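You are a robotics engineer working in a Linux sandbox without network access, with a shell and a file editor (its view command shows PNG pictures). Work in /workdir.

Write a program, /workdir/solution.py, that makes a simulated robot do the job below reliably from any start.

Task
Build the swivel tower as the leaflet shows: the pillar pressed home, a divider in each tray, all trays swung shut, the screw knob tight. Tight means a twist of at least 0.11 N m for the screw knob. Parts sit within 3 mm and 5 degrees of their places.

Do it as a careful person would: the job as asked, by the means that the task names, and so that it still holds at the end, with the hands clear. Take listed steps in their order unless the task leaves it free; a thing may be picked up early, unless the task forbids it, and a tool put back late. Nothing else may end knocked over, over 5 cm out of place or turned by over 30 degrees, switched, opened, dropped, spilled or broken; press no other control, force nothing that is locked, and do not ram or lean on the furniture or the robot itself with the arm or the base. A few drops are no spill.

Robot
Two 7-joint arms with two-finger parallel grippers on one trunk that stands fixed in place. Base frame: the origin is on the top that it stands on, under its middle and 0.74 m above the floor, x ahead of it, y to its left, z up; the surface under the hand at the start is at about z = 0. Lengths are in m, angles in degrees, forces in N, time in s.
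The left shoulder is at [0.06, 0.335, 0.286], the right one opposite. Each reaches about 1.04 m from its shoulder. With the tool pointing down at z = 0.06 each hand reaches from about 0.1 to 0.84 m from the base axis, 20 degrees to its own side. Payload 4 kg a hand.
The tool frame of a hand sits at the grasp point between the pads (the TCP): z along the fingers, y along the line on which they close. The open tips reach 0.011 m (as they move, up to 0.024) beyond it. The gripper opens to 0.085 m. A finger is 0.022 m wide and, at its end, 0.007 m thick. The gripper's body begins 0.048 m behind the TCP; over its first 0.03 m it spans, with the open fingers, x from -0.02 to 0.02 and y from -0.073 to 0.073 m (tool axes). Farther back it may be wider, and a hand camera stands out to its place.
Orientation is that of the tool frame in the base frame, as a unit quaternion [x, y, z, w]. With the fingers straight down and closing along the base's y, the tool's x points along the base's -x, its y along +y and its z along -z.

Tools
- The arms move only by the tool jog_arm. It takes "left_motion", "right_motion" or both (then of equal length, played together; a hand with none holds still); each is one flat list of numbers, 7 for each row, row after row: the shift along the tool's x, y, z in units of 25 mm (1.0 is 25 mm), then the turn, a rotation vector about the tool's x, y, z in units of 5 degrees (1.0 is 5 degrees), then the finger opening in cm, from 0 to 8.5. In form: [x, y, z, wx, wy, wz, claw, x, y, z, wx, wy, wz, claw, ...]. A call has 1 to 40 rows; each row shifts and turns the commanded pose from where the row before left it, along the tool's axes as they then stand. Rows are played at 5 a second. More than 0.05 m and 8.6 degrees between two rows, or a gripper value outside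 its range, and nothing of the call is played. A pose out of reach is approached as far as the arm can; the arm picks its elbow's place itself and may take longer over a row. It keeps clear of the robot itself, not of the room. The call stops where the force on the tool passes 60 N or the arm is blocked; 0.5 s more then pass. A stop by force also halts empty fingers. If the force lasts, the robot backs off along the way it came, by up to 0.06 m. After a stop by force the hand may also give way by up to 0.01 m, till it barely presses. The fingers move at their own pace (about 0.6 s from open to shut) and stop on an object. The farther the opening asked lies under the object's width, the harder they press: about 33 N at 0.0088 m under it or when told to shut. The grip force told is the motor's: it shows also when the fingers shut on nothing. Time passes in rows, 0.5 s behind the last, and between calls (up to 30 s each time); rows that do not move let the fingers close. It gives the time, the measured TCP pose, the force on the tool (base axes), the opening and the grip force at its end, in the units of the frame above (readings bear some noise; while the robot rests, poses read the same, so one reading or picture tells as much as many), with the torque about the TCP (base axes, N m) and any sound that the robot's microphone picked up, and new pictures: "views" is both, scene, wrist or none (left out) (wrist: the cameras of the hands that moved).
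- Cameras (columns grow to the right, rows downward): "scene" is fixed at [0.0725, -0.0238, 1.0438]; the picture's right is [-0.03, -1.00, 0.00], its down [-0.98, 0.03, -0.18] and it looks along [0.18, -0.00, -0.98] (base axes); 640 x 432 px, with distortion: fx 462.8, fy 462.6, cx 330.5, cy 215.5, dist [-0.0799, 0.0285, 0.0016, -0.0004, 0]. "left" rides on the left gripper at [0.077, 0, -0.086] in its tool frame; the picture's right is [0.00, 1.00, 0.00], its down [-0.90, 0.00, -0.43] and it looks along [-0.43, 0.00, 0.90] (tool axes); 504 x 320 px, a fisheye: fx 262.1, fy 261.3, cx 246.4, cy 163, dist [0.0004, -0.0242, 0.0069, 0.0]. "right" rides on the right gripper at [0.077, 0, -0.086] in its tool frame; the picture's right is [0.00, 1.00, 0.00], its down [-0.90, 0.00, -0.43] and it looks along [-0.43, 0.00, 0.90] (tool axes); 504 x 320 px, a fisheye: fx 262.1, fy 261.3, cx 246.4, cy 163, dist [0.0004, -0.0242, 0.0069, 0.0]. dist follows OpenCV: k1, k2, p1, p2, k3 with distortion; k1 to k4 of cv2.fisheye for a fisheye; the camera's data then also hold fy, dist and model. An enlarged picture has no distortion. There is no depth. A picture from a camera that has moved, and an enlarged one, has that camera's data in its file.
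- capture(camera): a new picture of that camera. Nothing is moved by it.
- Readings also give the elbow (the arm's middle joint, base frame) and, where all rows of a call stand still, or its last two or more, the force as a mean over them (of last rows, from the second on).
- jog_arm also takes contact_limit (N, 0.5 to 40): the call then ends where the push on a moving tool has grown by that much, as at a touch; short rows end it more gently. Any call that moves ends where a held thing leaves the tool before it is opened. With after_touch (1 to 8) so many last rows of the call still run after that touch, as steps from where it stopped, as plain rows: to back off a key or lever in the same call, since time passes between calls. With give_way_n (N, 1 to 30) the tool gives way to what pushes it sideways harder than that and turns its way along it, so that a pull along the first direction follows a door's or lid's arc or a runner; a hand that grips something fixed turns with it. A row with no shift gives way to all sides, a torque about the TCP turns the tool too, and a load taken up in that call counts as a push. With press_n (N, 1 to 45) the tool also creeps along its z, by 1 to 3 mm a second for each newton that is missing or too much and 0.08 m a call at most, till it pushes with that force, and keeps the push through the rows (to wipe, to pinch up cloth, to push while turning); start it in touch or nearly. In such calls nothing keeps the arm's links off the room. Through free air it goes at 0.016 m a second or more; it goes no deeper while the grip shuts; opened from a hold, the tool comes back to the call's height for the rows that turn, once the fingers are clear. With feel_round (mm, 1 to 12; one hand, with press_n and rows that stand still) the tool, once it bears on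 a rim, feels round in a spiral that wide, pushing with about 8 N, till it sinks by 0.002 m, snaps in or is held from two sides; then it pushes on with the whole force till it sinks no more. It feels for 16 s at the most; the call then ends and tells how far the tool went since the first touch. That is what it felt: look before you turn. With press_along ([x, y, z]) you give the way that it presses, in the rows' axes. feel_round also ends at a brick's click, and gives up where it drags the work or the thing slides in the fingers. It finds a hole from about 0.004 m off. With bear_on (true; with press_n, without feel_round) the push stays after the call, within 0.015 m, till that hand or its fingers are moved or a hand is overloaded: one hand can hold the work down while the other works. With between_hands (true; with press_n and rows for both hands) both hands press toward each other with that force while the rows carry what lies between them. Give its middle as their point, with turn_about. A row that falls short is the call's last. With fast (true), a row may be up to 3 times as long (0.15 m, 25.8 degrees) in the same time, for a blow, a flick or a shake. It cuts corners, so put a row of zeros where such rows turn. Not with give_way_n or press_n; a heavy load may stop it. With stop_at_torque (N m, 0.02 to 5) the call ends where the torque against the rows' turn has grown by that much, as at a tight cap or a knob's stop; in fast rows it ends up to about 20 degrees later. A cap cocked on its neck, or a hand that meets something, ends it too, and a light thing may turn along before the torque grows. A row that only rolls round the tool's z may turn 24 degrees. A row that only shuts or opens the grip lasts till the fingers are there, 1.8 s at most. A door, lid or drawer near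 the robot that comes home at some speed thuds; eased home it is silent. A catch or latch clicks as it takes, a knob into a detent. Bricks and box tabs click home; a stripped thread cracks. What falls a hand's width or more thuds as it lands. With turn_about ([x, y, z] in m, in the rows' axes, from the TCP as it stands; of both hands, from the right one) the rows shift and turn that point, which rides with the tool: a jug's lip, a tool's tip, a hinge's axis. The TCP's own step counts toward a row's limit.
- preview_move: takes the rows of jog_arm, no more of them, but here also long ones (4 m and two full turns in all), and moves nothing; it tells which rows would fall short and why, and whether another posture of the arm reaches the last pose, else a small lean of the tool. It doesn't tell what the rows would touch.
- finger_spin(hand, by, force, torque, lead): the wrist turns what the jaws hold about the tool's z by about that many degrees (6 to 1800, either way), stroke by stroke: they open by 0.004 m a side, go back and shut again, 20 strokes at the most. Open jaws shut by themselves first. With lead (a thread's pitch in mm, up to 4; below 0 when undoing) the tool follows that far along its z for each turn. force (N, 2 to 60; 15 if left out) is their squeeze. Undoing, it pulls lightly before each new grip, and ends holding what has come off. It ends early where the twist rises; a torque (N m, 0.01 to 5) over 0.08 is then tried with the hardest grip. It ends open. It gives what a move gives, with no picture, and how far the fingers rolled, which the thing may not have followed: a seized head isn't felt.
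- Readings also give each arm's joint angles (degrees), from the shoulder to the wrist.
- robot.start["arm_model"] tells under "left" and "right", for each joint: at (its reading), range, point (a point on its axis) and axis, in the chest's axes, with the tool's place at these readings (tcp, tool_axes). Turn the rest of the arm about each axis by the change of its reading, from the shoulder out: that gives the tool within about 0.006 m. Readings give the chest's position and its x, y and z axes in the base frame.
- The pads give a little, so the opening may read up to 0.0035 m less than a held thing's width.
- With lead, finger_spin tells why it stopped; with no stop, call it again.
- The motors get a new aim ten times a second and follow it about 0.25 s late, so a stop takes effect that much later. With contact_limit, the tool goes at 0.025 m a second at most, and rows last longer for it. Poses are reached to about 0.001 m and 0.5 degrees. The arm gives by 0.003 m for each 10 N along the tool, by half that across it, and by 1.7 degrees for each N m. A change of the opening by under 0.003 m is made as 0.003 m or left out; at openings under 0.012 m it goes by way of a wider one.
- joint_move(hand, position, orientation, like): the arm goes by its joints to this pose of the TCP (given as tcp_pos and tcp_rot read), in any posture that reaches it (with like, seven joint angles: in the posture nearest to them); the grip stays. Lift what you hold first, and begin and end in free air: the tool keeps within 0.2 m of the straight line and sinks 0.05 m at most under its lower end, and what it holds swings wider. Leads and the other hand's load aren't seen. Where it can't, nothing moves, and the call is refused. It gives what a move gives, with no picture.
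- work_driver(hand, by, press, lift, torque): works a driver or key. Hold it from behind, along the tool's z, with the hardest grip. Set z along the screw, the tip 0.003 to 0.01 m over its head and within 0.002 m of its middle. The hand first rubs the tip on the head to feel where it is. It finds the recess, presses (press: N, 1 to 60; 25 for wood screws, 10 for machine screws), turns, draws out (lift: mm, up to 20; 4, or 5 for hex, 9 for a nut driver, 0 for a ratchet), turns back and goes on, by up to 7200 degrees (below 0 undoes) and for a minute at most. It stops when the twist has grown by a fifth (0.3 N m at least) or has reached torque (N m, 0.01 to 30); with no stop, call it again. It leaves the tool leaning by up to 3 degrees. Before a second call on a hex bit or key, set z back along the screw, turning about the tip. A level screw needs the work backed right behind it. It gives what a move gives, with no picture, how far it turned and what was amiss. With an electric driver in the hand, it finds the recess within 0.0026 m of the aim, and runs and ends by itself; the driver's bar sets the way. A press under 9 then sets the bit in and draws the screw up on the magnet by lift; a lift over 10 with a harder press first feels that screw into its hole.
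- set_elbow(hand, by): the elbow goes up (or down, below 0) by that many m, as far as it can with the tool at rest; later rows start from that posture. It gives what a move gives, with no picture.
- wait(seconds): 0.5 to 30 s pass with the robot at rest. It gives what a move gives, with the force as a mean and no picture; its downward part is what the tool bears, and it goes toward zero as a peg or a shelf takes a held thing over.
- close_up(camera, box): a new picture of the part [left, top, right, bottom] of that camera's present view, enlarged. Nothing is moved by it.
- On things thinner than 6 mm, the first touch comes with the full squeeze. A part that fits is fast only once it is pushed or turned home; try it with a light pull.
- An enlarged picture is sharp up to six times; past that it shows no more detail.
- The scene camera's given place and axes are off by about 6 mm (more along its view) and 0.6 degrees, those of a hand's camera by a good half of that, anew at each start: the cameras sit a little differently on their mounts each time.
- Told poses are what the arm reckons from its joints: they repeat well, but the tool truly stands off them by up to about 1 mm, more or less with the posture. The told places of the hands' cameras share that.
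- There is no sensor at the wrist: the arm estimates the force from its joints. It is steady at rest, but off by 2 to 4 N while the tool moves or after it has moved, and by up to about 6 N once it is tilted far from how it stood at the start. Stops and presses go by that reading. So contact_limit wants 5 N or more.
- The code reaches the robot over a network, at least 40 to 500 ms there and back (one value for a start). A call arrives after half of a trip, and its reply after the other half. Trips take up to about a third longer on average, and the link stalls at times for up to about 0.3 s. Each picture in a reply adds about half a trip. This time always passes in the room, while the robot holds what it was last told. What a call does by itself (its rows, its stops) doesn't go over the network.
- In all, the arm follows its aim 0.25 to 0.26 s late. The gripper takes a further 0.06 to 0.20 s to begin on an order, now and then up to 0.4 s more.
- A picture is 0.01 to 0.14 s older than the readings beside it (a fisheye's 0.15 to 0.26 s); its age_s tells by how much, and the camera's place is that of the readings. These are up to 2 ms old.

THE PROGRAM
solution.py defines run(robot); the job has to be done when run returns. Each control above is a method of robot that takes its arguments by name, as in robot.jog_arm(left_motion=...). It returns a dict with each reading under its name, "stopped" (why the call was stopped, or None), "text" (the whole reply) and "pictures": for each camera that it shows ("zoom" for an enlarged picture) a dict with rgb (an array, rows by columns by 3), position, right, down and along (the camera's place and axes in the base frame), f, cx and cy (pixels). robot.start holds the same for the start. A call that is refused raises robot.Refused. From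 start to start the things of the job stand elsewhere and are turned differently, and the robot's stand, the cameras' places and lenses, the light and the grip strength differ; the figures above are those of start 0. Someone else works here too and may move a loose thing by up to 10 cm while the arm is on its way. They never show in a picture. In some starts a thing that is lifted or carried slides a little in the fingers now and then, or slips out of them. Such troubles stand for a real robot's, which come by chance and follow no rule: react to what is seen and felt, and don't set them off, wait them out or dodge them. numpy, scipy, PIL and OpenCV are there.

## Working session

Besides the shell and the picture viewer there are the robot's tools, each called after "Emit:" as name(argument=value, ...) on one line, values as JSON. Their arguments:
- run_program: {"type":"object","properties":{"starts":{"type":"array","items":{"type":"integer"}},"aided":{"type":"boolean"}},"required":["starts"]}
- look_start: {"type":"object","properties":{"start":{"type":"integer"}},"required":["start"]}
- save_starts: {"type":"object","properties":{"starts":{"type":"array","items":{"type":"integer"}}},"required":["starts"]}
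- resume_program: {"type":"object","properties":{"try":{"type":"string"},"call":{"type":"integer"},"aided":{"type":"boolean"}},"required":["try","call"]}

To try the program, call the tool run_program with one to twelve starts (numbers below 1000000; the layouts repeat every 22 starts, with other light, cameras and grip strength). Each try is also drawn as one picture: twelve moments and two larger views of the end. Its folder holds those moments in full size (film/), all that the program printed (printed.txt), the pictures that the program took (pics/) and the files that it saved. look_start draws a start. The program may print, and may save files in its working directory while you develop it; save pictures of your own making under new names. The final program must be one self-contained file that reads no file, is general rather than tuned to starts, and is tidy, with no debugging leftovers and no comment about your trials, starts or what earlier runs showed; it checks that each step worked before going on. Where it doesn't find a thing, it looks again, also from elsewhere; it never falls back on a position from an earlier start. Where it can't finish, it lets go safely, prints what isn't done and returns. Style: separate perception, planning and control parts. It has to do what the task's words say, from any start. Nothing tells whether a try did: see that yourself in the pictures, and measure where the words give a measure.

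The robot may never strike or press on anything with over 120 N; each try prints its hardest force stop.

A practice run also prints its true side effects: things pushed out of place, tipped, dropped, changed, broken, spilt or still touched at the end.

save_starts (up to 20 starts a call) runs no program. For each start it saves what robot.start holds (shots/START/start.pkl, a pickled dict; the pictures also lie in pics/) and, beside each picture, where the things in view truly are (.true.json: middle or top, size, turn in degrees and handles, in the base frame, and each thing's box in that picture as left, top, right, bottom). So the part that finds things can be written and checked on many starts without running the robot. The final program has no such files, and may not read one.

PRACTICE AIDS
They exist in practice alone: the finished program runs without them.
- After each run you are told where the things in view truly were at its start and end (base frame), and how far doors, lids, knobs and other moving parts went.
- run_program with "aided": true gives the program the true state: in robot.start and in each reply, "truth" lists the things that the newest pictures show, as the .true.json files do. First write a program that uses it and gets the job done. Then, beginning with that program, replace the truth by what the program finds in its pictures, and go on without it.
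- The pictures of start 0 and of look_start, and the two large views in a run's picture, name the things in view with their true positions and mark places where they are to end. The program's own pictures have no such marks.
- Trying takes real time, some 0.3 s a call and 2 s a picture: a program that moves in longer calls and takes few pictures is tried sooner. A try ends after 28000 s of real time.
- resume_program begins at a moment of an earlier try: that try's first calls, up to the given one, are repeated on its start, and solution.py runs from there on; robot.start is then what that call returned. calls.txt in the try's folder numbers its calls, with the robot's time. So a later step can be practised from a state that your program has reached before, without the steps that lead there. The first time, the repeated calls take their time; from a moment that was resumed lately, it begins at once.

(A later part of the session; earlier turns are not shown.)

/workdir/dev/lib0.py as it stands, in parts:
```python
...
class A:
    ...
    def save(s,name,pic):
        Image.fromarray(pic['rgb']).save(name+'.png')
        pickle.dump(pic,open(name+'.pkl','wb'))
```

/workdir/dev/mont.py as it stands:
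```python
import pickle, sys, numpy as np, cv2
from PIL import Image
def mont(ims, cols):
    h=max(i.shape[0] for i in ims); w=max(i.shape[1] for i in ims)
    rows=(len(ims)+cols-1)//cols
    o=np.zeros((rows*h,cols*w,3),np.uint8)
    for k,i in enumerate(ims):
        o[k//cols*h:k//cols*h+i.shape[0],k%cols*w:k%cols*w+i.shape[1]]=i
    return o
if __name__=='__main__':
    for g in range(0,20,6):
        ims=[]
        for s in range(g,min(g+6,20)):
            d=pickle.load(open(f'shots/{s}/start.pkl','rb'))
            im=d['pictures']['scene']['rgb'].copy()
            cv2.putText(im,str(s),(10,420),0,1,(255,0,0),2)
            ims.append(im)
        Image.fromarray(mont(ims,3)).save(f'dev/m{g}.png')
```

Emit:
run_program(starts=[1,2,3,4,5,6,7,8,9,10], aided=true)

```text
start 1: the program ran to its end; ended at 8 s after 4 calls; force stops 0; side effects: none; picture: runs/008_start1/film.png
truly, at the start (base frame, m): tower foot middle [0.169, -0.089, 0.076], turned -13.0 degrees; blue round tray middle [0.208, -0.273, 0.012], turned -140.0 degrees; white divider middle [0.48, -0.233, 0.018], turned 0.0 degrees; green round tray middle [0.285, 0.225, 0.012], turned -158.0 degrees; white divider middle [0.48, -0.259, 0.018], turned 0.0 degrees; yellow round tray middle [0.35, -0.309, 0.012], turned -165.0 degrees; white divider middle [0.48, -0.285, 0.018], turned 0.0 degrees; orange round tray middle [0.17, 0.063, 0.012], turned -81.0 degrees; white divider middle [0.48, -0.311, 0.018], turned 0.0 degrees; red round tray middle [0.447, 0.108, 0.012], turned -108.0 degrees; white divider middle [0.48, -0.337, 0.018], turned 0.0 degrees; tower lid middle [0.463, -0.041, 0.012], turned -92.0 degrees; white pillar middle [0.475, -0.13, 0.068], turned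 -90.0 degrees; screw knob middle [0.371, -0.14, 0.011], turned 10.0 degrees; jute twine reel middle [0.395, 0.215, 0.022], turned -90.0 degrees; leaflet middle [0.636, -0.09, 0.133], turned -88.0 degrees
truly, at the end (base frame, m): tower foot middle [0.169, -0.089, 0.076], turned -13.0 degrees; blue round tray middle [0.208, -0.273, 0.012], turned -140.0 degrees; white divider middle [0.48, -0.233, 0.018], turned 0.0 degrees; green round tray middle [0.285, 0.225, 0.012], turned -158.0 degrees; white divider middle [0.48, -0.259, 0.018], turned 0.0 degrees; yellow round tray middle [0.35, -0.309, 0.012], turned -165.0 degrees; white divider middle [0.48, -0.285, 0.018], turned 0.0 degrees; orange round tray middle [0.17, 0.063, 0.012], turned -81.0 degrees; white divider middle [0.48, -0.311, 0.018], turned 0.0 degrees; red round tray middle [0.447, 0.108, 0.012], turned -108.0 degrees; white divider middle [0.48, -0.337, 0.018], turned 0.0 degrees; tower lid middle [0.463, -0.041, 0.012], turned -92.0 degrees; white pillar middle [0.475, -0.13, 0.068], turned -90.0 degrees; screw knob middle [0.371, -0.14, 0.011], turned 10.0 degrees; jute twine reel middle [0.395, 0.215, 0.022], turned -90.0 degrees; sloping panel middle [0.355, -0.437, 0.043], turned -90.0 degrees
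1.7 : p=[0.3093 0.0873 0.3701] f=[ 0.3 -0.2  0.1] t=[0.31, 0.28, 0.26] gap=0.0851 g=0.0 q7=133.0
1.7 : p=[ 0.3096 -0.2613  0.3699] f=[ 0.1  1.8 -1.4] t=[-0.14, -0.01, 0.01] gap=0.0851 g=0.2 q7=137.4
4.9 : p=[0.31   0.0874 0.37  ] f=[0.2 1.9 0.1] t=[-0.11, 0.01, 0.13] gap=0.0851 g=0.0 q7=17.1
4.9 : p=[ 0.3099 -0.2612  0.37  ] f=[ 0.9  2.4 -0.7] t=[-0.41, 0.19, -0.1] gap=0.0851 g=0.1 q7=39.8
7.8 : p=[0.3099 0.0869 0.3701] f=[-1.2  0.7  0.8] t=[-0.02, -0.06, 0.46] gap=0.0851 g=0.0 q7=-81.7
7.8 : p=[ 0.3099 -0.261   0.37  ] f=[-0.5  0.7 -0.6] t=[0.01, -0.04, 0.0] gap=0.0851 g=0.0 q7=-76.1
real 1798082233.440947 1798082248.5338242

start 2: the program ran to its end; ended at 8 s after 4 calls; force stops 0; side effects: none; picture: runs/008_start2/film.png
truly, at the start (base frame, m): tower foot middle [0.193, 0.019, 0.076], turned 37.0 degrees; blue round tray middle [0.206, -0.16, 0.012], turned -154.0 degrees; white divider middle [0.48, -0.133, 0.018], turned 0.0 degrees; green round tray middle [0.249, 0.329, 0.012], turned 61.0 degrees; white divider middle [0.48, -0.159, 0.018], turned 0.0 degrees; yellow round tray middle [0.335, -0.188, 0.012], turned -165.0 degrees; white divider middle [0.48, -0.185, 0.018], turned 0.0 degrees; orange round tray middle [0.245, 0.193, 0.012], turned -69.0 degrees; white divider middle [0.48, -0.211, 0.018], turned 0.0 degrees; red round tray middle [0.391, 0.219, 0.012], turned 88.0 degrees; white divider middle [0.48, -0.237, 0.018], turned 0.0 degrees; tower lid middle [0.435, 0.101, 0.012], turned -87.0 degrees; white pillar middle [0.475, -0.03, 0.068], turned -90.0 degrees; screw knob middle [0.332, 0.011, 0.011], turned -168.0 degrees; jute twine reel middle [0.395, 0.315, 0.022], turned -90.0 degrees; leaflet middle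 [0.645, 0.028, 0.133], turned -90.0 degrees
truly, at the end (base frame, m): tower foot middle [0.193, 0.019, 0.076], turned 37.0 degrees; blue round tray middle [0.206, -0.16, 0.012], turned -154.0 degrees; white divider middle [0.48, -0.133, 0.018], turned 0.0 degrees; green round tray middle [0.249, 0.329, 0.012], turned 61.0 degrees; white divider middle [0.48, -0.159, 0.018], turned 0.0 degrees; yellow round tray middle [0.335, -0.188, 0.012], turned -165.0 degrees; white divider middle [0.48, -0.185, 0.018], turned 0.0 degrees; orange round tray middle [0.245, 0.193, 0.012], turned -69.0 degrees; white divider middle [0.48, -0.211, 0.018], turned 0.0 degrees; red round tray middle [0.391, 0.219, 0.012], turned 88.0 degrees; white divider middle [0.48, -0.237, 0.018], turned 0.0 degrees; tower lid middle [0.435, 0.101, 0.012], turned -87.0 degrees; white pillar middle [0.475, -0.03, 0.068], turned -90.0 degrees; screw knob middle [0.332, 0.011, 0.011], turned -168.0 degrees; jute twine reel middle [0.395, 0.315, 0.022], turned -90.0 degrees; black thread reel middle [0.225, -0.29, 0.017], turned -90.0 degrees
1.6 : p=[0.3097 0.2198 0.3698] f=[-0.1  0.5 -1.3] t=[0.0, -0.09, 0.16] gap=0.0851 g=0.0 q7=170.6
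1.6 : p=[ 0.3096 -0.1251  0.3701] f=[ 0.5  0.4 -1.6] t=[0.04, 0.01, 0.14] gap=0.0851 g=0.1 q7=138.6
5.1 : p=[0.3099 0.2196 0.3703] f=[-1.4  1.  -0.8] t=[-0.23, -0.2, 0.07] gap=0.0851 g=0.1 q7=89.1
5.1 : p=[ 0.3099 -0.1254  0.3696] f=[-0.6 -0.5 -1.7] t=[0.2, 0.06, -0.01] gap=0.0851 g=0.0 q7=20.4
8.2 : p=[0.3101 0.2198 0.3697] f=[ 0.5 -0.1 -1.8] t=[-0.06, 0.08, 0.09] gap=0.0851 g=0.0 q7=-7.6
8.2 : p=[ 0.3101 -0.1249  0.3703] f=[-0.4 -0.9 -0.6] t=[0.19, -0.03, 0.02] gap=0.0851 g=0.0 q7=-99.6
real 1798082200.321778 1798082218.0837522

start 3: the program ran to its end; ended at 10 s after 4 calls; force stops 0; side effects: none; picture: runs/008_start3/film.png
truly, at the start (base frame, m): tower foot middle [0.262, -0.054, 0.076], turned 74.0 degrees; blue round tray middle [0.186, -0.24, 0.012], turned 156.0 degrees; white divider middle [0.48, -0.233, 0.018], turned 0.0 degrees; green round tray middle [0.261, 0.223, 0.012], turned -100.0 degrees; white divider middle [0.48, -0.259, 0.018], turned 0.0 degrees; yellow round tray middle [0.35, -0.295, 0.012], turned 79.0 degrees; white divider middle [0.48, -0.285, 0.018], turned 0.0 degrees; orange round tray middle [0.248, 0.105, 0.012], turned -84.0 degrees; white divider middle [0.48, -0.311, 0.018], turned 0.0 degrees; red round tray middle [0.462, 0.104, 0.012], turned -92.0 degrees; white divider middle [0.48, -0.337, 0.018], turned 0.0 degrees; tower lid middle [0.414, -0.014, 0.012], turned -87.0 degrees; white pillar middle [0.475, -0.13, 0.068], turned -90.0 degrees; screw knob middle [0.574, -0.347, 0.011], turned -66.0 degrees; jute twine reel middle [0.395, 0.215, 0.022], turned -90.0 degrees; sloping panel middle [0.355, -0.437, 0.043], turned -90.0 degrees
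truly, at the end (base frame, m): tower foot middle [0.262, -0.054, 0.076], turned 74.0 degrees; blue round tray middle [0.186, -0.24, 0.012], turned 156.0 degrees; white divider middle [0.48, -0.233, 0.018], turned 0.0 degrees; green round tray middle [0.261, 0.223, 0.012], turned -100.0 degrees; white divider middle [0.48, -0.259, 0.018], turned 0.0 degrees; yellow round tray middle [0.35, -0.295, 0.012], turned 79.0 degrees; white divider middle [0.48, -0.285, 0.018], turned 0.0 degrees; orange round tray middle [0.248, 0.105, 0.012], turned -84.0 degrees; white divider middle [0.48, -0.311, 0.018], turned 0.0 degrees; red round tray middle [0.462, 0.104, 0.012], turned -92.0 degrees; white divider middle [0.48, -0.337, 0.018], turned 0.0 degrees; tower lid middle [0.414, -0.014, 0.012], turned -87.0 degrees; white pillar middle [0.475, -0.13, 0.068], turned -90.0 degrees; screw knob middle [0.574, -0.347, 0.011], turned -66.0 degrees; jute twine reel middle [0.395, 0.215, 0.022], turned -90.0 degrees; sloping panel middle [0.355, -0.437, 0.043], turned -90.0 degrees
1.7 : p=[0.3098 0.1296 0.3703] f=[ 1.   1.1 -0.9] t=[-0.17, 0.33, -0.09] gap=0.0853 g=0.0 q7=140.4
1.7 : p=[ 0.31   -0.2802  0.3697] f=[-0.1  0.7 -0.6] t=[0.03, -0.11, 0.08] gap=0.0853 g=0.0 q7=134.9
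6.0 : p=[0.3103 0.1291 0.3699] f=[ 0.3 -0.6 -0.2] t=[0.05, 0.18, -0.01] gap=0.0853 g=0.0 q7=20.4
6.0 : p=[ 0.3105 -0.2797  0.3698] f=[-0.5  2.3  0.1] t=[-0.42, -0.07, -0.04] gap=0.0853 g=0.2 q7=41.7
9.6 : p=[0.3101 0.1294 0.3705] f=[0.3 0.2 0.3] t=[-0.15, 0.22, 0.11] gap=0.0853 g=0.0 q7=-99.4
9.6 : p=[ 0.3102 -0.28    0.3694] f=[-0.3  1.5 -1. ] t=[-0.33, -0.06, 0.03] gap=0.0853 g=0.0 q7=-72.8
real 1798082203.7137165 1798082224.2075024

start 4: the program ran to its end; ended at 9 s after 4 calls; force stops 0; side effects: none; picture: runs/008_start4/film.png
truly, at the start (base frame, m): tower foot middle [0.206, -0.118, 0.076], turned -79.0 degrees; blue round tray middle [0.029, -0.191, 0.012], turned 8.0 degrees; white divider middle [0.43, -0.283, 0.018], turned 0.0 degrees; green round tray middle [0.053, 0.129, 0.012], turned -84.0 degrees; white divider middle [0.43, -0.309, 0.018], turned 0.0 degrees; yellow round tray middle [0.232, -0.299, 0.012], turned -139.0 degrees; white divider middle [0.43, -0.335, 0.018], turned 0.0 degrees; orange round tray middle [0.206, 0.03, 0.012], turned 106.0 degrees; white divider middle [0.43, -0.361, 0.018], turned 0.0 degrees; red round tray middle [0.376, 0.076, 0.012], turned -90.0 degrees; white divider middle [0.43, -0.387, 0.018], turned 0.0 degrees; tower lid middle [0.403, -0.076, 0.012], turned 103.0 degrees; white pillar middle [0.425, -0.18, 0.068], turned -90.0 degrees; screw knob middle [0.36, -0.247, 0.011], turned 98.0 degrees; yellow pot lid middle [0.44, -0.498, 0.013], turned -90.0 degrees; sloping panel middle [0.305, -0.487, 0.043], turned -90.0 degrees
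truly, at the end (base frame, m): tower foot middle [0.206, -0.118, 0.076], turned -79.0 degrees; blue round tray middle [0.029, -0.191, 0.012], turned 8.0 degrees; white divider middle [0.43, -0.283, 0.018], turned 0.0 degrees; green round tray middle [0.053, 0.129, 0.012], turned -84.0 degrees; white divider middle [0.43, -0.309, 0.018], turned 0.0 degrees; yellow round tray middle [0.232, -0.299, 0.012], turned -139.0 degrees; white divider middle [0.43, -0.335, 0.018], turned 0.0 degrees; orange round tray middle [0.206, 0.03, 0.012], turned 106.0 degrees; white divider middle [0.43, -0.361, 0.018], turned 0.0 degrees; red round tray middle [0.376, 0.076, 0.012], turned -90.0 degrees; white divider middle [0.43, -0.387, 0.018], turned 0.0 degrees; tower lid middle [0.403, -0.076, 0.012], turned 103.0 degrees; white pillar middle [0.425, -0.18, 0.068], turned -90.0 degrees; screw knob middle [0.36, -0.247, 0.011], turned 98.0 degrees; sloping panel middle [0.305, -0.487, 0.043], turned -90.0 degrees; sloping panel middle [0.305, -0.521, 0.043], turned -90.0 degrees
2.0 : p=[0.3089 0.0522 0.37  ] f=[ 0.6  0.  -0.5] t=[0.28, 0.14, -0.15] gap=0.0851 g=0.1 q7=127.3
2.0 : p=[ 0.3104 -0.4106  0.3692] f=[ 1.2  0.  -1.5] t=[0.11, 0.2, -0.1] gap=0.0851 g=0.0 q7=-128.1
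5.4 : p=[0.3096 0.052  0.3706] f=[ 0.1  0.1 -0.4] t=[0.07, 0.03, -0.04] gap=0.0851 g=0.0 q7=21.5
5.4 : p=[ 0.3106 -0.4113  0.3693] f=[-1.  -0.2  0.9] t=[0.04, -0.05, 0.15] gap=0.0851 g=0.0 q7=-27.3
8.4 : p=[0.31   0.0522 0.371 ] f=[ 0.2 -1.  -1.3] t=[0.34, 0.11, -0.1] gap=0.0851 g=0.3 q7=-72.1
8.4 : p=[ 0.3105 -0.4111  0.3697] f=[ 0.9 -0.2  0.8] t=[0.04, 0.19, -0.05] gap=0.0851 g=0.1 q7=88.1
real 1798082257.7576559 1798082271.3553667

start 5: the program ran to its end; ended at 9 s after 4 calls; force stops 0; side effects: none; picture: runs/008_start5/film.png
truly, at the start (base frame, m): tower foot middle [0.298, 0.027, 0.076], turned -98.0 degrees; blue round tray middle [0.175, -0.141, 0.012], turned -101.0 degrees; white divider middle [0.48, -0.133, 0.018], turned 0.0 degrees; green round tray middle [0.215, 0.33, 0.012], turned -7.0 degrees; white divider middle [0.48, -0.159, 0.018], turned 0.0 degrees; yellow round tray middle [0.333, -0.188, 0.012], turned -142.0 degrees; white divider middle [0.48, -0.185, 0.018], turned 0.0 degrees; orange round tray middle [0.229, 0.173, 0.012], turned -83.0 degrees; white divider middle [0.48, -0.211, 0.018], turned 0.0 degrees; red round tray middle [0.414, 0.194, 0.012], turned -96.0 degrees; white divider middle [0.48, -0.237, 0.018], turned 0.0 degrees; tower lid middle [0.457, 0.068, 0.012], turned -100.0 degrees; white pillar middle [0.475, -0.03, 0.068], turned -90.0 degrees; screw knob middle [0.161, 0.057, 0.011], turned -24.0 degrees; jute twine reel middle [0.395, 0.315, 0.022], turned -90.0 degrees; leaflet middle [0.639, 0.01, 0.133], turned -90.0 degrees
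truly, at the end (base frame, m): tower foot middle [0.298, 0.027, 0.076], turned -98.0 degrees; blue round tray middle [0.175, -0.141, 0.012], turned -101.0 degrees; white divider middle [0.48, -0.133, 0.018], turned 0.0 degrees; green round tray middle [0.215, 0.33, 0.012], turned -7.0 degrees; white divider middle [0.48, -0.159, 0.018], turned 0.0 degrees; yellow round tray middle [0.333, -0.188, 0.012], turned -142.0 degrees; white divider middle [0.48, -0.185, 0.018], turned 0.0 degrees; orange round tray middle [0.229, 0.173, 0.012], turned -83.0 degrees; white divider middle [0.48, -0.211, 0.018], turned 0.0 degrees; red round tray middle [0.414, 0.194, 0.012], turned -96.0 degrees; white divider middle [0.48, -0.237, 0.018], turned 0.0 degrees; tower lid middle [0.457, 0.068, 0.012], turned -100.0 degrees; white pillar middle [0.475, -0.03, 0.068], turned -90.0 degrees; screw knob middle [0.161, 0.057, 0.011], turned -24.0 degrees; jute twine reel middle [0.395, 0.315, 0.022], turned -90.0 degrees; black thread reel middle [0.225, -0.29, 0.017], turned -90.0 degrees
1.8 : p=[0.3101 0.2532 0.3706] f=[-0.3  1.4 -1.6] t=[-0.2, -0.24, 0.05] gap=0.0852 g=0.1 q7=173.0
1.8 : p=[ 0.3094 -0.1289  0.3701] f=[ 2.9 -1.1 -0.5] t=[0.28, 0.51, -0.09] gap=0.0852 g=0.1 q7=139.4
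5.3 : p=[0.311  0.2535 0.37  ] f=[ 0.2 -0.5 -1.9] t=[-0.01, -0.01, -0.01] gap=0.0852 g=0.1 q7=84.2
5.3 : p=[ 0.3099 -0.1289  0.3697] f=[ 1.  -1.3 -0.8] t=[0.12, 0.15, -0.22] gap=0.0852 g=0.1 q7=20.1
8.5 : p=[0.3106 0.2535 0.3703] f=[-0.6  1.   0.3] t=[-0.22, -0.19, -0.03] gap=0.0852 g=0.1 q7=0.6
8.5 : p=[ 0.3097 -0.1288  0.3698] f=[ 0.5 -1.8  0.3] t=[0.08, -0.01, -0.29] gap=0.0852 g=0.1 q7=-99.5
real 1798082235.2971094 1798082250.0932567

start 6: the program ran to its end; ended at 10 s after 4 calls; force stops 0; side effects: none; picture: runs/008_start6/film.png
truly, at the start (base frame, m): tower foot middle [0.31, 0.252, 0.076], turned -92.0 degrees; blue round tray middle [0.184, 0.1, 0.012], turned 32.0 degrees; white divider middle [0.48, 0.067, 0.018], turned 0.0 degrees; green round tray middle [0.299, 0.47, 0.012], turned 180.0 degrees; white divider middle [0.48, 0.041, 0.018], turned 0.0 degrees; yellow round tray middle [0.344, 0.101, 0.012], turned -146.0 degrees; white divider middle [0.48, 0.015, 0.018], turned 0.0 degrees; orange round tray middle [0.157, 0.424, 0.012], turned -177.0 degrees; white divider middle [0.48, -0.011, 0.018], turned 0.0 degrees; red round tray middle [0.418, 0.404, 0.012], turned 98.0 degrees; white divider middle [0.48, -0.037, 0.018], turned 0.0 degrees; tower lid middle [0.446, 0.281, 0.012], turned -90.0 degrees; white pillar middle [0.475, 0.17, 0.068], turned -90.0 degrees; screw knob middle [0.182, 0.308, 0.011], turned -176.0 degrees; sloping panel middle [0.355, -0.137, 0.043], turned -90.0 degrees; jute twine reel middle [0.395, 0.515, 0.022], turned -90.0 degrees
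truly, at the end (base frame, m): tower foot middle [0.31, 0.252, 0.076], turned -92.0 degrees; blue round tray middle [0.184, 0.1, 0.012], turned 32.0 degrees; white divider middle [0.48, 0.067, 0.018], turned 0.0 degrees; green round tray middle [0.299, 0.47, 0.012], turned 180.0 degrees; white divider middle [0.48, 0.041, 0.018], turned 0.0 degrees; yellow round tray middle [0.344, 0.101, 0.012], turned -146.0 degrees; white divider middle [0.48, 0.015, 0.018], turned 0.0 degrees; orange round tray middle [0.157, 0.424, 0.012], turned -177.0 degrees; white divider middle [0.48, -0.011, 0.018], turned 0.0 degrees; red round tray middle [0.418, 0.404, 0.012], turned 98.0 degrees; white divider middle [0.48, -0.037, 0.018], turned 0.0 degrees; tower lid middle [0.446, 0.281, 0.012], turned -90.0 degrees; white pillar middle [0.475, 0.17, 0.068], turned -90.0 degrees; screw knob middle [0.182, 0.308, 0.011], turned -176.0 degrees; jute twine reel middle [0.395, 0.515, 0.022], turned -90.0 degrees; black thread reel middle [0.225, -0.09, 0.017], turned -90.0 degrees
1.7 : p=[0.309  0.5623 0.3701] f=[ 0.1  1.8 -1.1] t=[-0.14, -0.06, -0.09] gap=0.0853 g=0.1 q7=-133.6
1.7 : p=[0.3101 0.0636 0.3702] f=[0.7 0.  1.4] t=[-0.04, 0.12, 0.06] gap=0.0853 g=0.2 q7=121.8
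5.8 : p=[0.3098 0.5624 0.37  ] f=[-1.7  2.  -0.3] t=[-0.3, -0.32, 0.13] gap=0.0853 g=0.1 q7=-19.9
5.8 : p=[0.3102 0.0637 0.3702] f=[0.1 0.7 1.4] t=[-0.25, 0.11, 0.16] gap=0.0853 g=0.0 q7=25.0
9.0 : p=[0.31   0.5628 0.3704] f=[-0.1  0.1 -1.1] t=[-0.07, -0.23, -0.06] gap=0.0853 g=0.1 q7=73.0
9.0 : p=[0.3106 0.064  0.3702] f=[-0.1  1.2  0.7] t=[-0.18, 0.01, 0.07] gap=0.0853 g=0.0 q7=-79.2
real 1798082201.805385 1798082220.9618053

start 7: the program ran to its end; ended at 10 s after 4 calls; force stops 0; side effects: none; picture: runs/008_start7/film.png
truly, at the start (base frame, m): tower foot middle [0.24, -0.056, 0.076], turned 93.0 degrees; blue round tray middle [0.255, -0.21, 0.012], turned -177.0 degrees; white divider middle [0.48, -0.233, 0.018], turned 0.0 degrees; green round tray middle [0.168, 0.214, 0.012], turned 66.0 degrees; white divider middle [0.48, -0.259, 0.018], turned 0.0 degrees; yellow round tray middle [0.372, -0.171, 0.012], turned 4.0 degrees; white divider middle [0.48, -0.285, 0.018], turned 0.0 degrees; orange round tray middle [0.188, 0.081, 0.012], turned 70.0 degrees; white divider middle [0.48, -0.311, 0.018], turned 0.0 degrees; red round tray middle [0.432, 0.133, 0.012], turned -86.0 degrees; white divider middle [0.48, -0.337, 0.018], turned 0.0 degrees; tower lid middle [0.392, 0.0, 0.012], turned -110.0 degrees; white pillar middle [0.475, -0.13, 0.068], turned -90.0 degrees; screw knob middle [0.361, -0.277, 0.011], turned -109.0 degrees; jute twine reel middle [0.395, 0.215, 0.022], turned -90.0 degrees; sloping panel middle [0.355, -0.437, 0.043], turned -90.0 degrees
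truly, at the end (base frame, m): tower foot middle [0.24, -0.056, 0.076], turned 93.0 degrees; blue round tray middle [0.255, -0.21, 0.012], turned -177.0 degrees; white divider middle [0.48, -0.233, 0.018], turned 0.0 degrees; green round tray middle [0.168, 0.214, 0.012], turned 66.0 degrees; white divider middle [0.48, -0.259, 0.018], turned 0.0 degrees; yellow round tray middle [0.372, -0.171, 0.012], turned 4.0 degrees; white divider middle [0.48, -0.285, 0.018], turned 0.0 degrees; orange round tray middle [0.188, 0.081, 0.012], turned 70.0 degrees; white divider middle [0.48, -0.311, 0.018], turned 0.0 degrees; red round tray middle [0.432, 0.133, 0.012], turned -86.0 degrees; white divider middle [0.48, -0.337, 0.018], turned 0.0 degrees; tower lid middle [0.392, 0.0, 0.012], turned -110.0 degrees; white pillar middle [0.475, -0.13, 0.068], turned -90.0 degrees; screw knob middle [0.361, -0.277, 0.011], turned -109.0 degrees; jute twine reel middle [0.395, 0.215, 0.022], turned -90.0 degrees; sloping panel middle [0.355, -0.437, 0.043], turned -90.0 degrees
1.7 : p=[0.3093 0.1559 0.37  ] f=[0.9 1.4 1.1] t=[-0.07, -0.08, -0.12] gap=0.0851 g=0.0 q7=146.0
1.7 : p=[ 0.3099 -0.3011  0.3694] f=[ 1.1  0.  -0.8] t=[-0.02, 0.11, -0.18] gap=0.0851 g=0.2 q7=136.8
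5.9 : p=[0.31   0.1561 0.3699] f=[-0.5  0.7  0.5] t=[-0.17, -0.03, -0.11] gap=0.0851 g=0.0 q7=26.1
5.9 : p=[ 0.3101 -0.301   0.3698] f=[ 0.6 -0.8  0.9] t=[-0.06, 0.1, -0.16] gap=0.0851 g=0.0 q7=45.7
9.4 : p=[0.3095 0.1556 0.3697] f=[0.4 0.5 0.8] t=[0.17, 0.08, -0.2] gap=0.0851 g=0.1 q7=-93.8
9.4 : p=[ 0.3097 -0.3016  0.3697] f=[ 0.5  0.6 -0.1] t=[-0.2, 0.07, -0.16] gap=0.0851 g=0.0 q7=-68.4
real 1798082205.2900233 1798082225.180846

start 8: the program ran to its end; ended at 12 s after 4 calls; force stops 0; side effects: none; picture: runs/008_start8/film.png
truly, at the start (base frame, m): tower foot middle [0.189, -0.108, 0.076], turned 2.0 degrees; blue round tray middle [0.217, -0.262, 0.012], turned -66.0 degrees; white divider middle [0.48, -0.233, 0.018], turned 0.0 degrees; green round tray middle [0.16, 0.229, 0.012], turned -82.0 degrees; white divider middle [0.48, -0.259, 0.018], turned 0.0 degrees; yellow round tray middle [0.369, -0.314, 0.012], turned -10.0 degrees; white divider middle [0.48, -0.285, 0.018], turned 0.0 degrees; orange round tray middle [0.294, 0.073, 0.012], turned -87.0 degrees; white divider middle [0.48, -0.311, 0.018], turned 0.0 degrees; red round tray middle [0.462, 0.119, 0.012], turned 119.0 degrees; white divider middle [0.48, -0.337, 0.018], turned 0.0 degrees; tower lid middle [0.365, -0.117, 0.012], turned -5.0 degrees; white pillar middle [0.475, -0.13, 0.068], turned -90.0 degrees; screw knob middle [0.642, -0.365, 0.011], turned 84.0 degrees; jute twine reel middle [0.395, 0.215, 0.022], turned -90.0 degrees; yellow pot lid middle [0.49, -0.448, 0.013], turned -90.0 degrees
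truly, at the end (base frame, m): tower foot middle [0.189, -0.108, 0.076], turned 2.0 degrees; blue round tray middle [0.217, -0.262, 0.012], turned -66.0 degrees; white divider middle [0.48, -0.233, 0.018], turned 0.0 degrees; green round tray middle [0.16, 0.229, 0.012], turned -82.0 degrees; white divider middle [0.48, -0.259, 0.018], turned 0.0 degrees; yellow round tray middle [0.369, -0.314, 0.012], turned -10.0 degrees; white divider middle [0.48, -0.285, 0.018], turned 0.0 degrees; orange round tray middle [0.294, 0.073, 0.012], turned -87.0 degrees; white divider middle [0.48, -0.311, 0.018], turned 0.0 degrees; red round tray middle [0.462, 0.119, 0.012], turned 119.0 degrees; white divider middle [0.48, -0.337, 0.018], turned 0.0 degrees; tower lid middle [0.365, -0.117, 0.012], turned -5.0 degrees; white pillar middle [0.475, -0.13, 0.068], turned -90.0 degrees; screw knob middle [0.642, -0.365, 0.011], turned 84.0 degrees; sloping panel middle [0.355, -0.437, 0.043], turned -90.0 degrees; sloping panel middle [0.355, -0.471, 0.043], turned -90.0 degrees
3.4 : p=[0.3091 0.1534 0.3701] f=[ 1.4 -0.3  0.7] t=[-0.03, 0.32, 0.03] gap=0.0852 g=0.0 q7=145.5
3.4 : p=[ 0.31   -0.3672  0.37  ] f=[-0.1  1.1  0.2] t=[-0.11, -0.15, -0.07] gap=0.0852 g=0.0 q7=-175.4
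7.7 : p=[0.3094 0.1538 0.3699] f=[0.3 0.7 0. ] t=[-0.12, 0.2, -0.05] gap=0.0852 g=0.2 q7=25.4
7.7 : p=[ 0.3105 -0.3674  0.3699] f=[-0.8  0.9  0.3] t=[-0.09, -0.28, -0.01] gap=0.0852 g=0.0 q7=-88.5
11.2 : p=[0.3096 0.1537 0.3698] f=[-0.1  2.  -0.2] t=[-0.25, 0.07, 0.02] gap=0.0852 g=0.1 q7=-94.4
11.2 : p=[ 0.31   -0.3677  0.3703] f=[-0.5  0.4 -0.6] t=[-0.2, -0.14, 0.13] gap=0.0852 g=0.2 q7=-10.6
real 1798082235.8694322 1798082252.6803863

start 9: the program ran to its end; ended at 9 s after 4 calls; force stops 0; side effects: none; picture: runs/008_start9/film.png
truly, at the start (base frame, m): tower foot middle [0.279, -0.303, 0.076], turned 13.0 degrees; blue round tray middle [0.094, -0.457, 0.012], turned -33.0 degrees; white divider middle [0.48, -0.433, 0.018], turned 0.0 degrees; green round tray middle [0.26, 0.029, 0.012], turned -176.0 degrees; white divider middle [0.48, -0.459, 0.018], turned 0.0 degrees; yellow round tray middle [0.354, -0.466, 0.012], turned -172.0 degrees; white divider middle [0.48, -0.485, 0.018], turned 0.0 degrees; orange round tray middle [0.213, -0.141, 0.012], turned -93.0 degrees; white divider middle [0.48, -0.511, 0.018], turned 0.0 degrees; red round tray middle [0.482, -0.089, 0.012], turned 175.0 degrees; white divider middle [0.48, -0.537, 0.018], turned 0.0 degrees; tower lid middle [0.44, -0.225, 0.012], turned -100.0 degrees; white pillar middle [0.475, -0.33, 0.068], turned -90.0 degrees; screw knob middle [0.229, -0.492, 0.011], turned 90.0 degrees; sloping panel middle [0.355, -0.637, 0.043], turned -90.0 degrees; sloping panel middle [0.355, -0.671, 0.043], turned -90.0 degrees
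truly, at the end (base frame, m): tower foot middle [0.279, -0.303, 0.076], turned 13.0 degrees; blue round tray middle [0.094, -0.457, 0.012], turned -33.0 degrees; white divider middle [0.48, -0.433, 0.018], turned 0.0 degrees; green round tray middle [0.26, 0.029, 0.012], turned -176.0 degrees; white divider middle [0.48, -0.459, 0.018], turned 0.0 degrees; yellow round tray middle [0.354, -0.466, 0.012], turned -172.0 degrees; white divider middle [0.48, -0.485, 0.018], turned 0.0 degrees; orange round tray middle [0.213, -0.141, 0.012], turned -93.0 degrees; white divider middle [0.48, -0.511, 0.018], turned 0.0 degrees; red round tray middle [0.482, -0.089, 0.012], turned 175.0 degrees; white divider middle [0.48, -0.537, 0.018], turned 0.0 degrees; tower lid middle [0.44, -0.225, 0.012], turned -100.0 degrees; white pillar middle [0.475, -0.33, 0.068], turned -90.0 degrees; screw knob middle [0.229, -0.492, 0.011], turned 90.0 degrees; sloping panel middle [0.355, -0.637, 0.043], turned -90.0 degrees; jute twine reel middle [0.395, 0.015, 0.022], turned -90.0 degrees
2.0 : p=[ 0.3098 -0.0198  0.3703] f=[ 0.7 -0.1  1.8] t=[0.04, 0.02, -0.06] gap=0.0853 g=0.0 q7=120.7
2.0 : p=[ 0.3098 -0.5484  0.3702] f=[ 0.5  0.5 -0.8] t=[-0.04, -0.07, 0.01] gap=0.0853 g=0.0 q7=-136.9
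5.7 : p=[ 0.3099 -0.0201  0.37  ] f=[0.6 1.1 0. ] t=[-0.2, 0.15, -0.05] gap=0.0853 g=0.0 q7=30.5
5.7 : p=[ 0.3101 -0.5481  0.37  ] f=[-0.6 -0.5  0.3] t=[-0.02, -0.22, -0.02] gap=0.0853 g=0.1 q7=-17.1
8.9 : p=[ 0.3109 -0.0202  0.3698] f=[1.7 0.3 1.8] t=[-0.01, 0.24, -0.04] gap=0.0853 g=0.2 q7=-69.2
8.9 : p=[ 0.3103 -0.5479  0.3696] f=[ 0.3  0.5 -1. ] t=[-0.13, -0.02, 0.19] gap=0.0853 g=0.1 q7=102.8
real 1798082257.085373 1798082271.2588255

start 10: the program ran to its end; ended at 8 s after 4 calls; force stops 0; side effects: none; picture: runs/008_start10/film.png
truly, at the start (base frame, m): tower foot middle [0.236, -0.008, 0.076], turned -77.0 degrees; blue round tray middle [0.067, -0.183, 0.012], turned -48.0 degrees; white divider middle [0.43, -0.183, 0.018], turned 0.0 degrees; green round tray middle [0.183, 0.285, 0.012], turned -100.0 degrees; white divider middle [0.43, -0.209, 0.018], turned 0.0 degrees; yellow round tray middle [0.258, -0.155, 0.012], turned 76.0 degrees; white divider middle [0.43, -0.235, 0.018], turned 0.0 degrees; orange round tray middle [0.216, 0.151, 0.012], turned -90.0 degrees; white divider middle [0.43, -0.261, 0.018], turned 0.0 degrees; red round tray middle [0.365, 0.182, 0.012], turned -83.0 degrees; white divider middle [0.43, -0.287, 0.018], turned 0.0 degrees; tower lid middle [0.404, 0.046, 0.012], turned -76.0 degrees; white pillar middle [0.425, -0.08, 0.068], turned -90.0 degrees; screw knob middle [0.179, -0.262, 0.011], turned 13.0 degrees; jute twine reel middle [0.345, 0.265, 0.022], turned -90.0 degrees; leaflet middle [0.585, -0.055, 0.133], turned -89.0 degrees
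truly, at the end (base frame, m): tower foot middle [0.236, -0.008, 0.076], turned -77.0 degrees; blue round tray middle [0.067, -0.183, 0.012], turned -48.0 degrees; white divider middle [0.43, -0.183, 0.018], turned 0.0 degrees; green round tray middle [0.183, 0.285, 0.012], turned -100.0 degrees; white divider middle [0.43, -0.209, 0.018], turned 0.0 degrees; yellow round tray middle [0.258, -0.155, 0.012], turned 76.0 degrees; white divider middle [0.43, -0.235, 0.018], turned 0.0 degrees; orange round tray middle [0.216, 0.151, 0.012], turned -90.0 degrees; white divider middle [0.43, -0.261, 0.018], turned 0.0 degrees; red round tray middle [0.365, 0.182, 0.012], turned -83.0 degrees; white divider middle [0.43, -0.287, 0.018], turned 0.0 degrees; tower lid middle [0.404, 0.046, 0.012], turned -76.0 degrees; white pillar middle [0.425, -0.08, 0.068], turned -90.0 degrees; screw knob middle [0.179, -0.262, 0.011], turned 13.0 degrees; jute twine reel middle [0.345, 0.265, 0.022], turned -90.0 degrees; leaflet middle [0.585, -0.055, 0.133], turned -89.0 degrees
1.8 : p=[0.3098 0.2926 0.3703] f=[ 1.2 -0.9  0.5] t=[0.35, 0.12, -0.01] gap=0.0853 g=0.1 q7=140.3
1.8 : p=[ 0.3096 -0.1139  0.3699] f=[ 1.2  1.3 -0.5] t=[-0.28, 0.15, 0.01] gap=0.0853 g=0.1 q7=136.8
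5.0 : p=[0.3102 0.2921 0.3703] f=[-0.3 -0.5  0.8] t=[0.06, -0.06, -0.11] gap=0.0853 g=0.0 q7=45.1
5.0 : p=[ 0.3105 -0.114   0.3706] f=[-0.1  0.4  0.3] t=[-0.22, 0.03, -0.08] gap=0.0853 g=0.1 q7=18.9
8.1 : p=[0.3098 0.2924 0.3699] f=[ 0.1 -0.8  0.8] t=[0.16, 0.02, -0.04] gap=0.0853 g=0.0 q7=-70.4
8.1 : p=[ 0.3102 -0.1143  0.3706] f=[0.2 0.8 0. ] t=[-0.29, -0.17, 0.28] gap=0.0853 g=0.0 q7=-101.0
real 1798082234.00054 1798082248.0873504
```

```bash
cd /workdir; ls runs; grep real runs/*/printed.txt
```

```text
002_start0
003_start0
004_start0
005_start0
006_start0
007_start0
008_start1
008_start10
008_start2
008_start3
008_start4
008_start5
008_start6
008_start7
008_start8
008_start9
runs/008_start1/printed.txt:real 1798082233.440947 1798082248.5338242
runs/008_start10/printed.txt:real 1798082234.00054 1798082248.0873504
runs/008_start2/printed.txt:real 1798082200.321778 1798082218.0837522
runs/008_start3/printed.txt:real 1798082203.7137165 1798082224.2075024
runs/008_start4/printed.txt:real 1798082257.7576559 1798082271.3553667
runs/008_start5/printed.txt:real 1798082235.2971094 1798082250.0932567
runs/008_start6/printed.txt:real 1798082201.805385 1798082220.9618053
runs/008_start7/printed.txt:real 1798082205.2900233 1798082225.180846
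runs/008_start8/printed.txt:real 1798082235.8694322 1798082252.6803863
runs/008_start9/printed.txt:real 1798082257.085373 1798082271.2588255
```

```bash
cd /workdir
cat > dev/t1.py <<'E'
import pickle,sys; sys.path.insert(0,'dev')
from mont import mont; from PIL import Image
ims=[]
for s in (4,8):
    log=pickle.load(open(f'runs/008_start{s}/log.pkl','rb'))
    for h in ('left','right'):
        for r in (log[1],log[3],log[4]): ims.append(r['pictures'][h]['rgb'])
Image.fromarray(mont(ims,3)).save('dev/v.png')
ims=[pickle.load(open(f'runs/008_start{s}/log.pkl','rb'))[2]['pictures']['zoom']['rgb'] for s in range(1,11)]
Image.fromarray(mont(ims[:6],3)).save('dev/v1.png')
print({k:v for k,v in log[1]['pictures']['left'].items() if k!='rgb'})
E
python3 dev/t1.py
```

```text
{'position': array([0.2322, 0.1531, 0.4552]), 'right': array([-5.e-04,  1.e+00, -5.e-04]), 'down': array([9.021e-01, 7.000e-04, 4.315e-01]), 'along': array([ 4.315e-01, -3.000e-04, -9.021e-01]), 'f': 262.1, 'cx': 246.4, 'cy': 163.0, 'fy': 261.3, 'dist': array([ 0.0004, -0.0242,  0.0069,  0.    ]), 'model': 'fisheye', 'age_s': 0.219}
```

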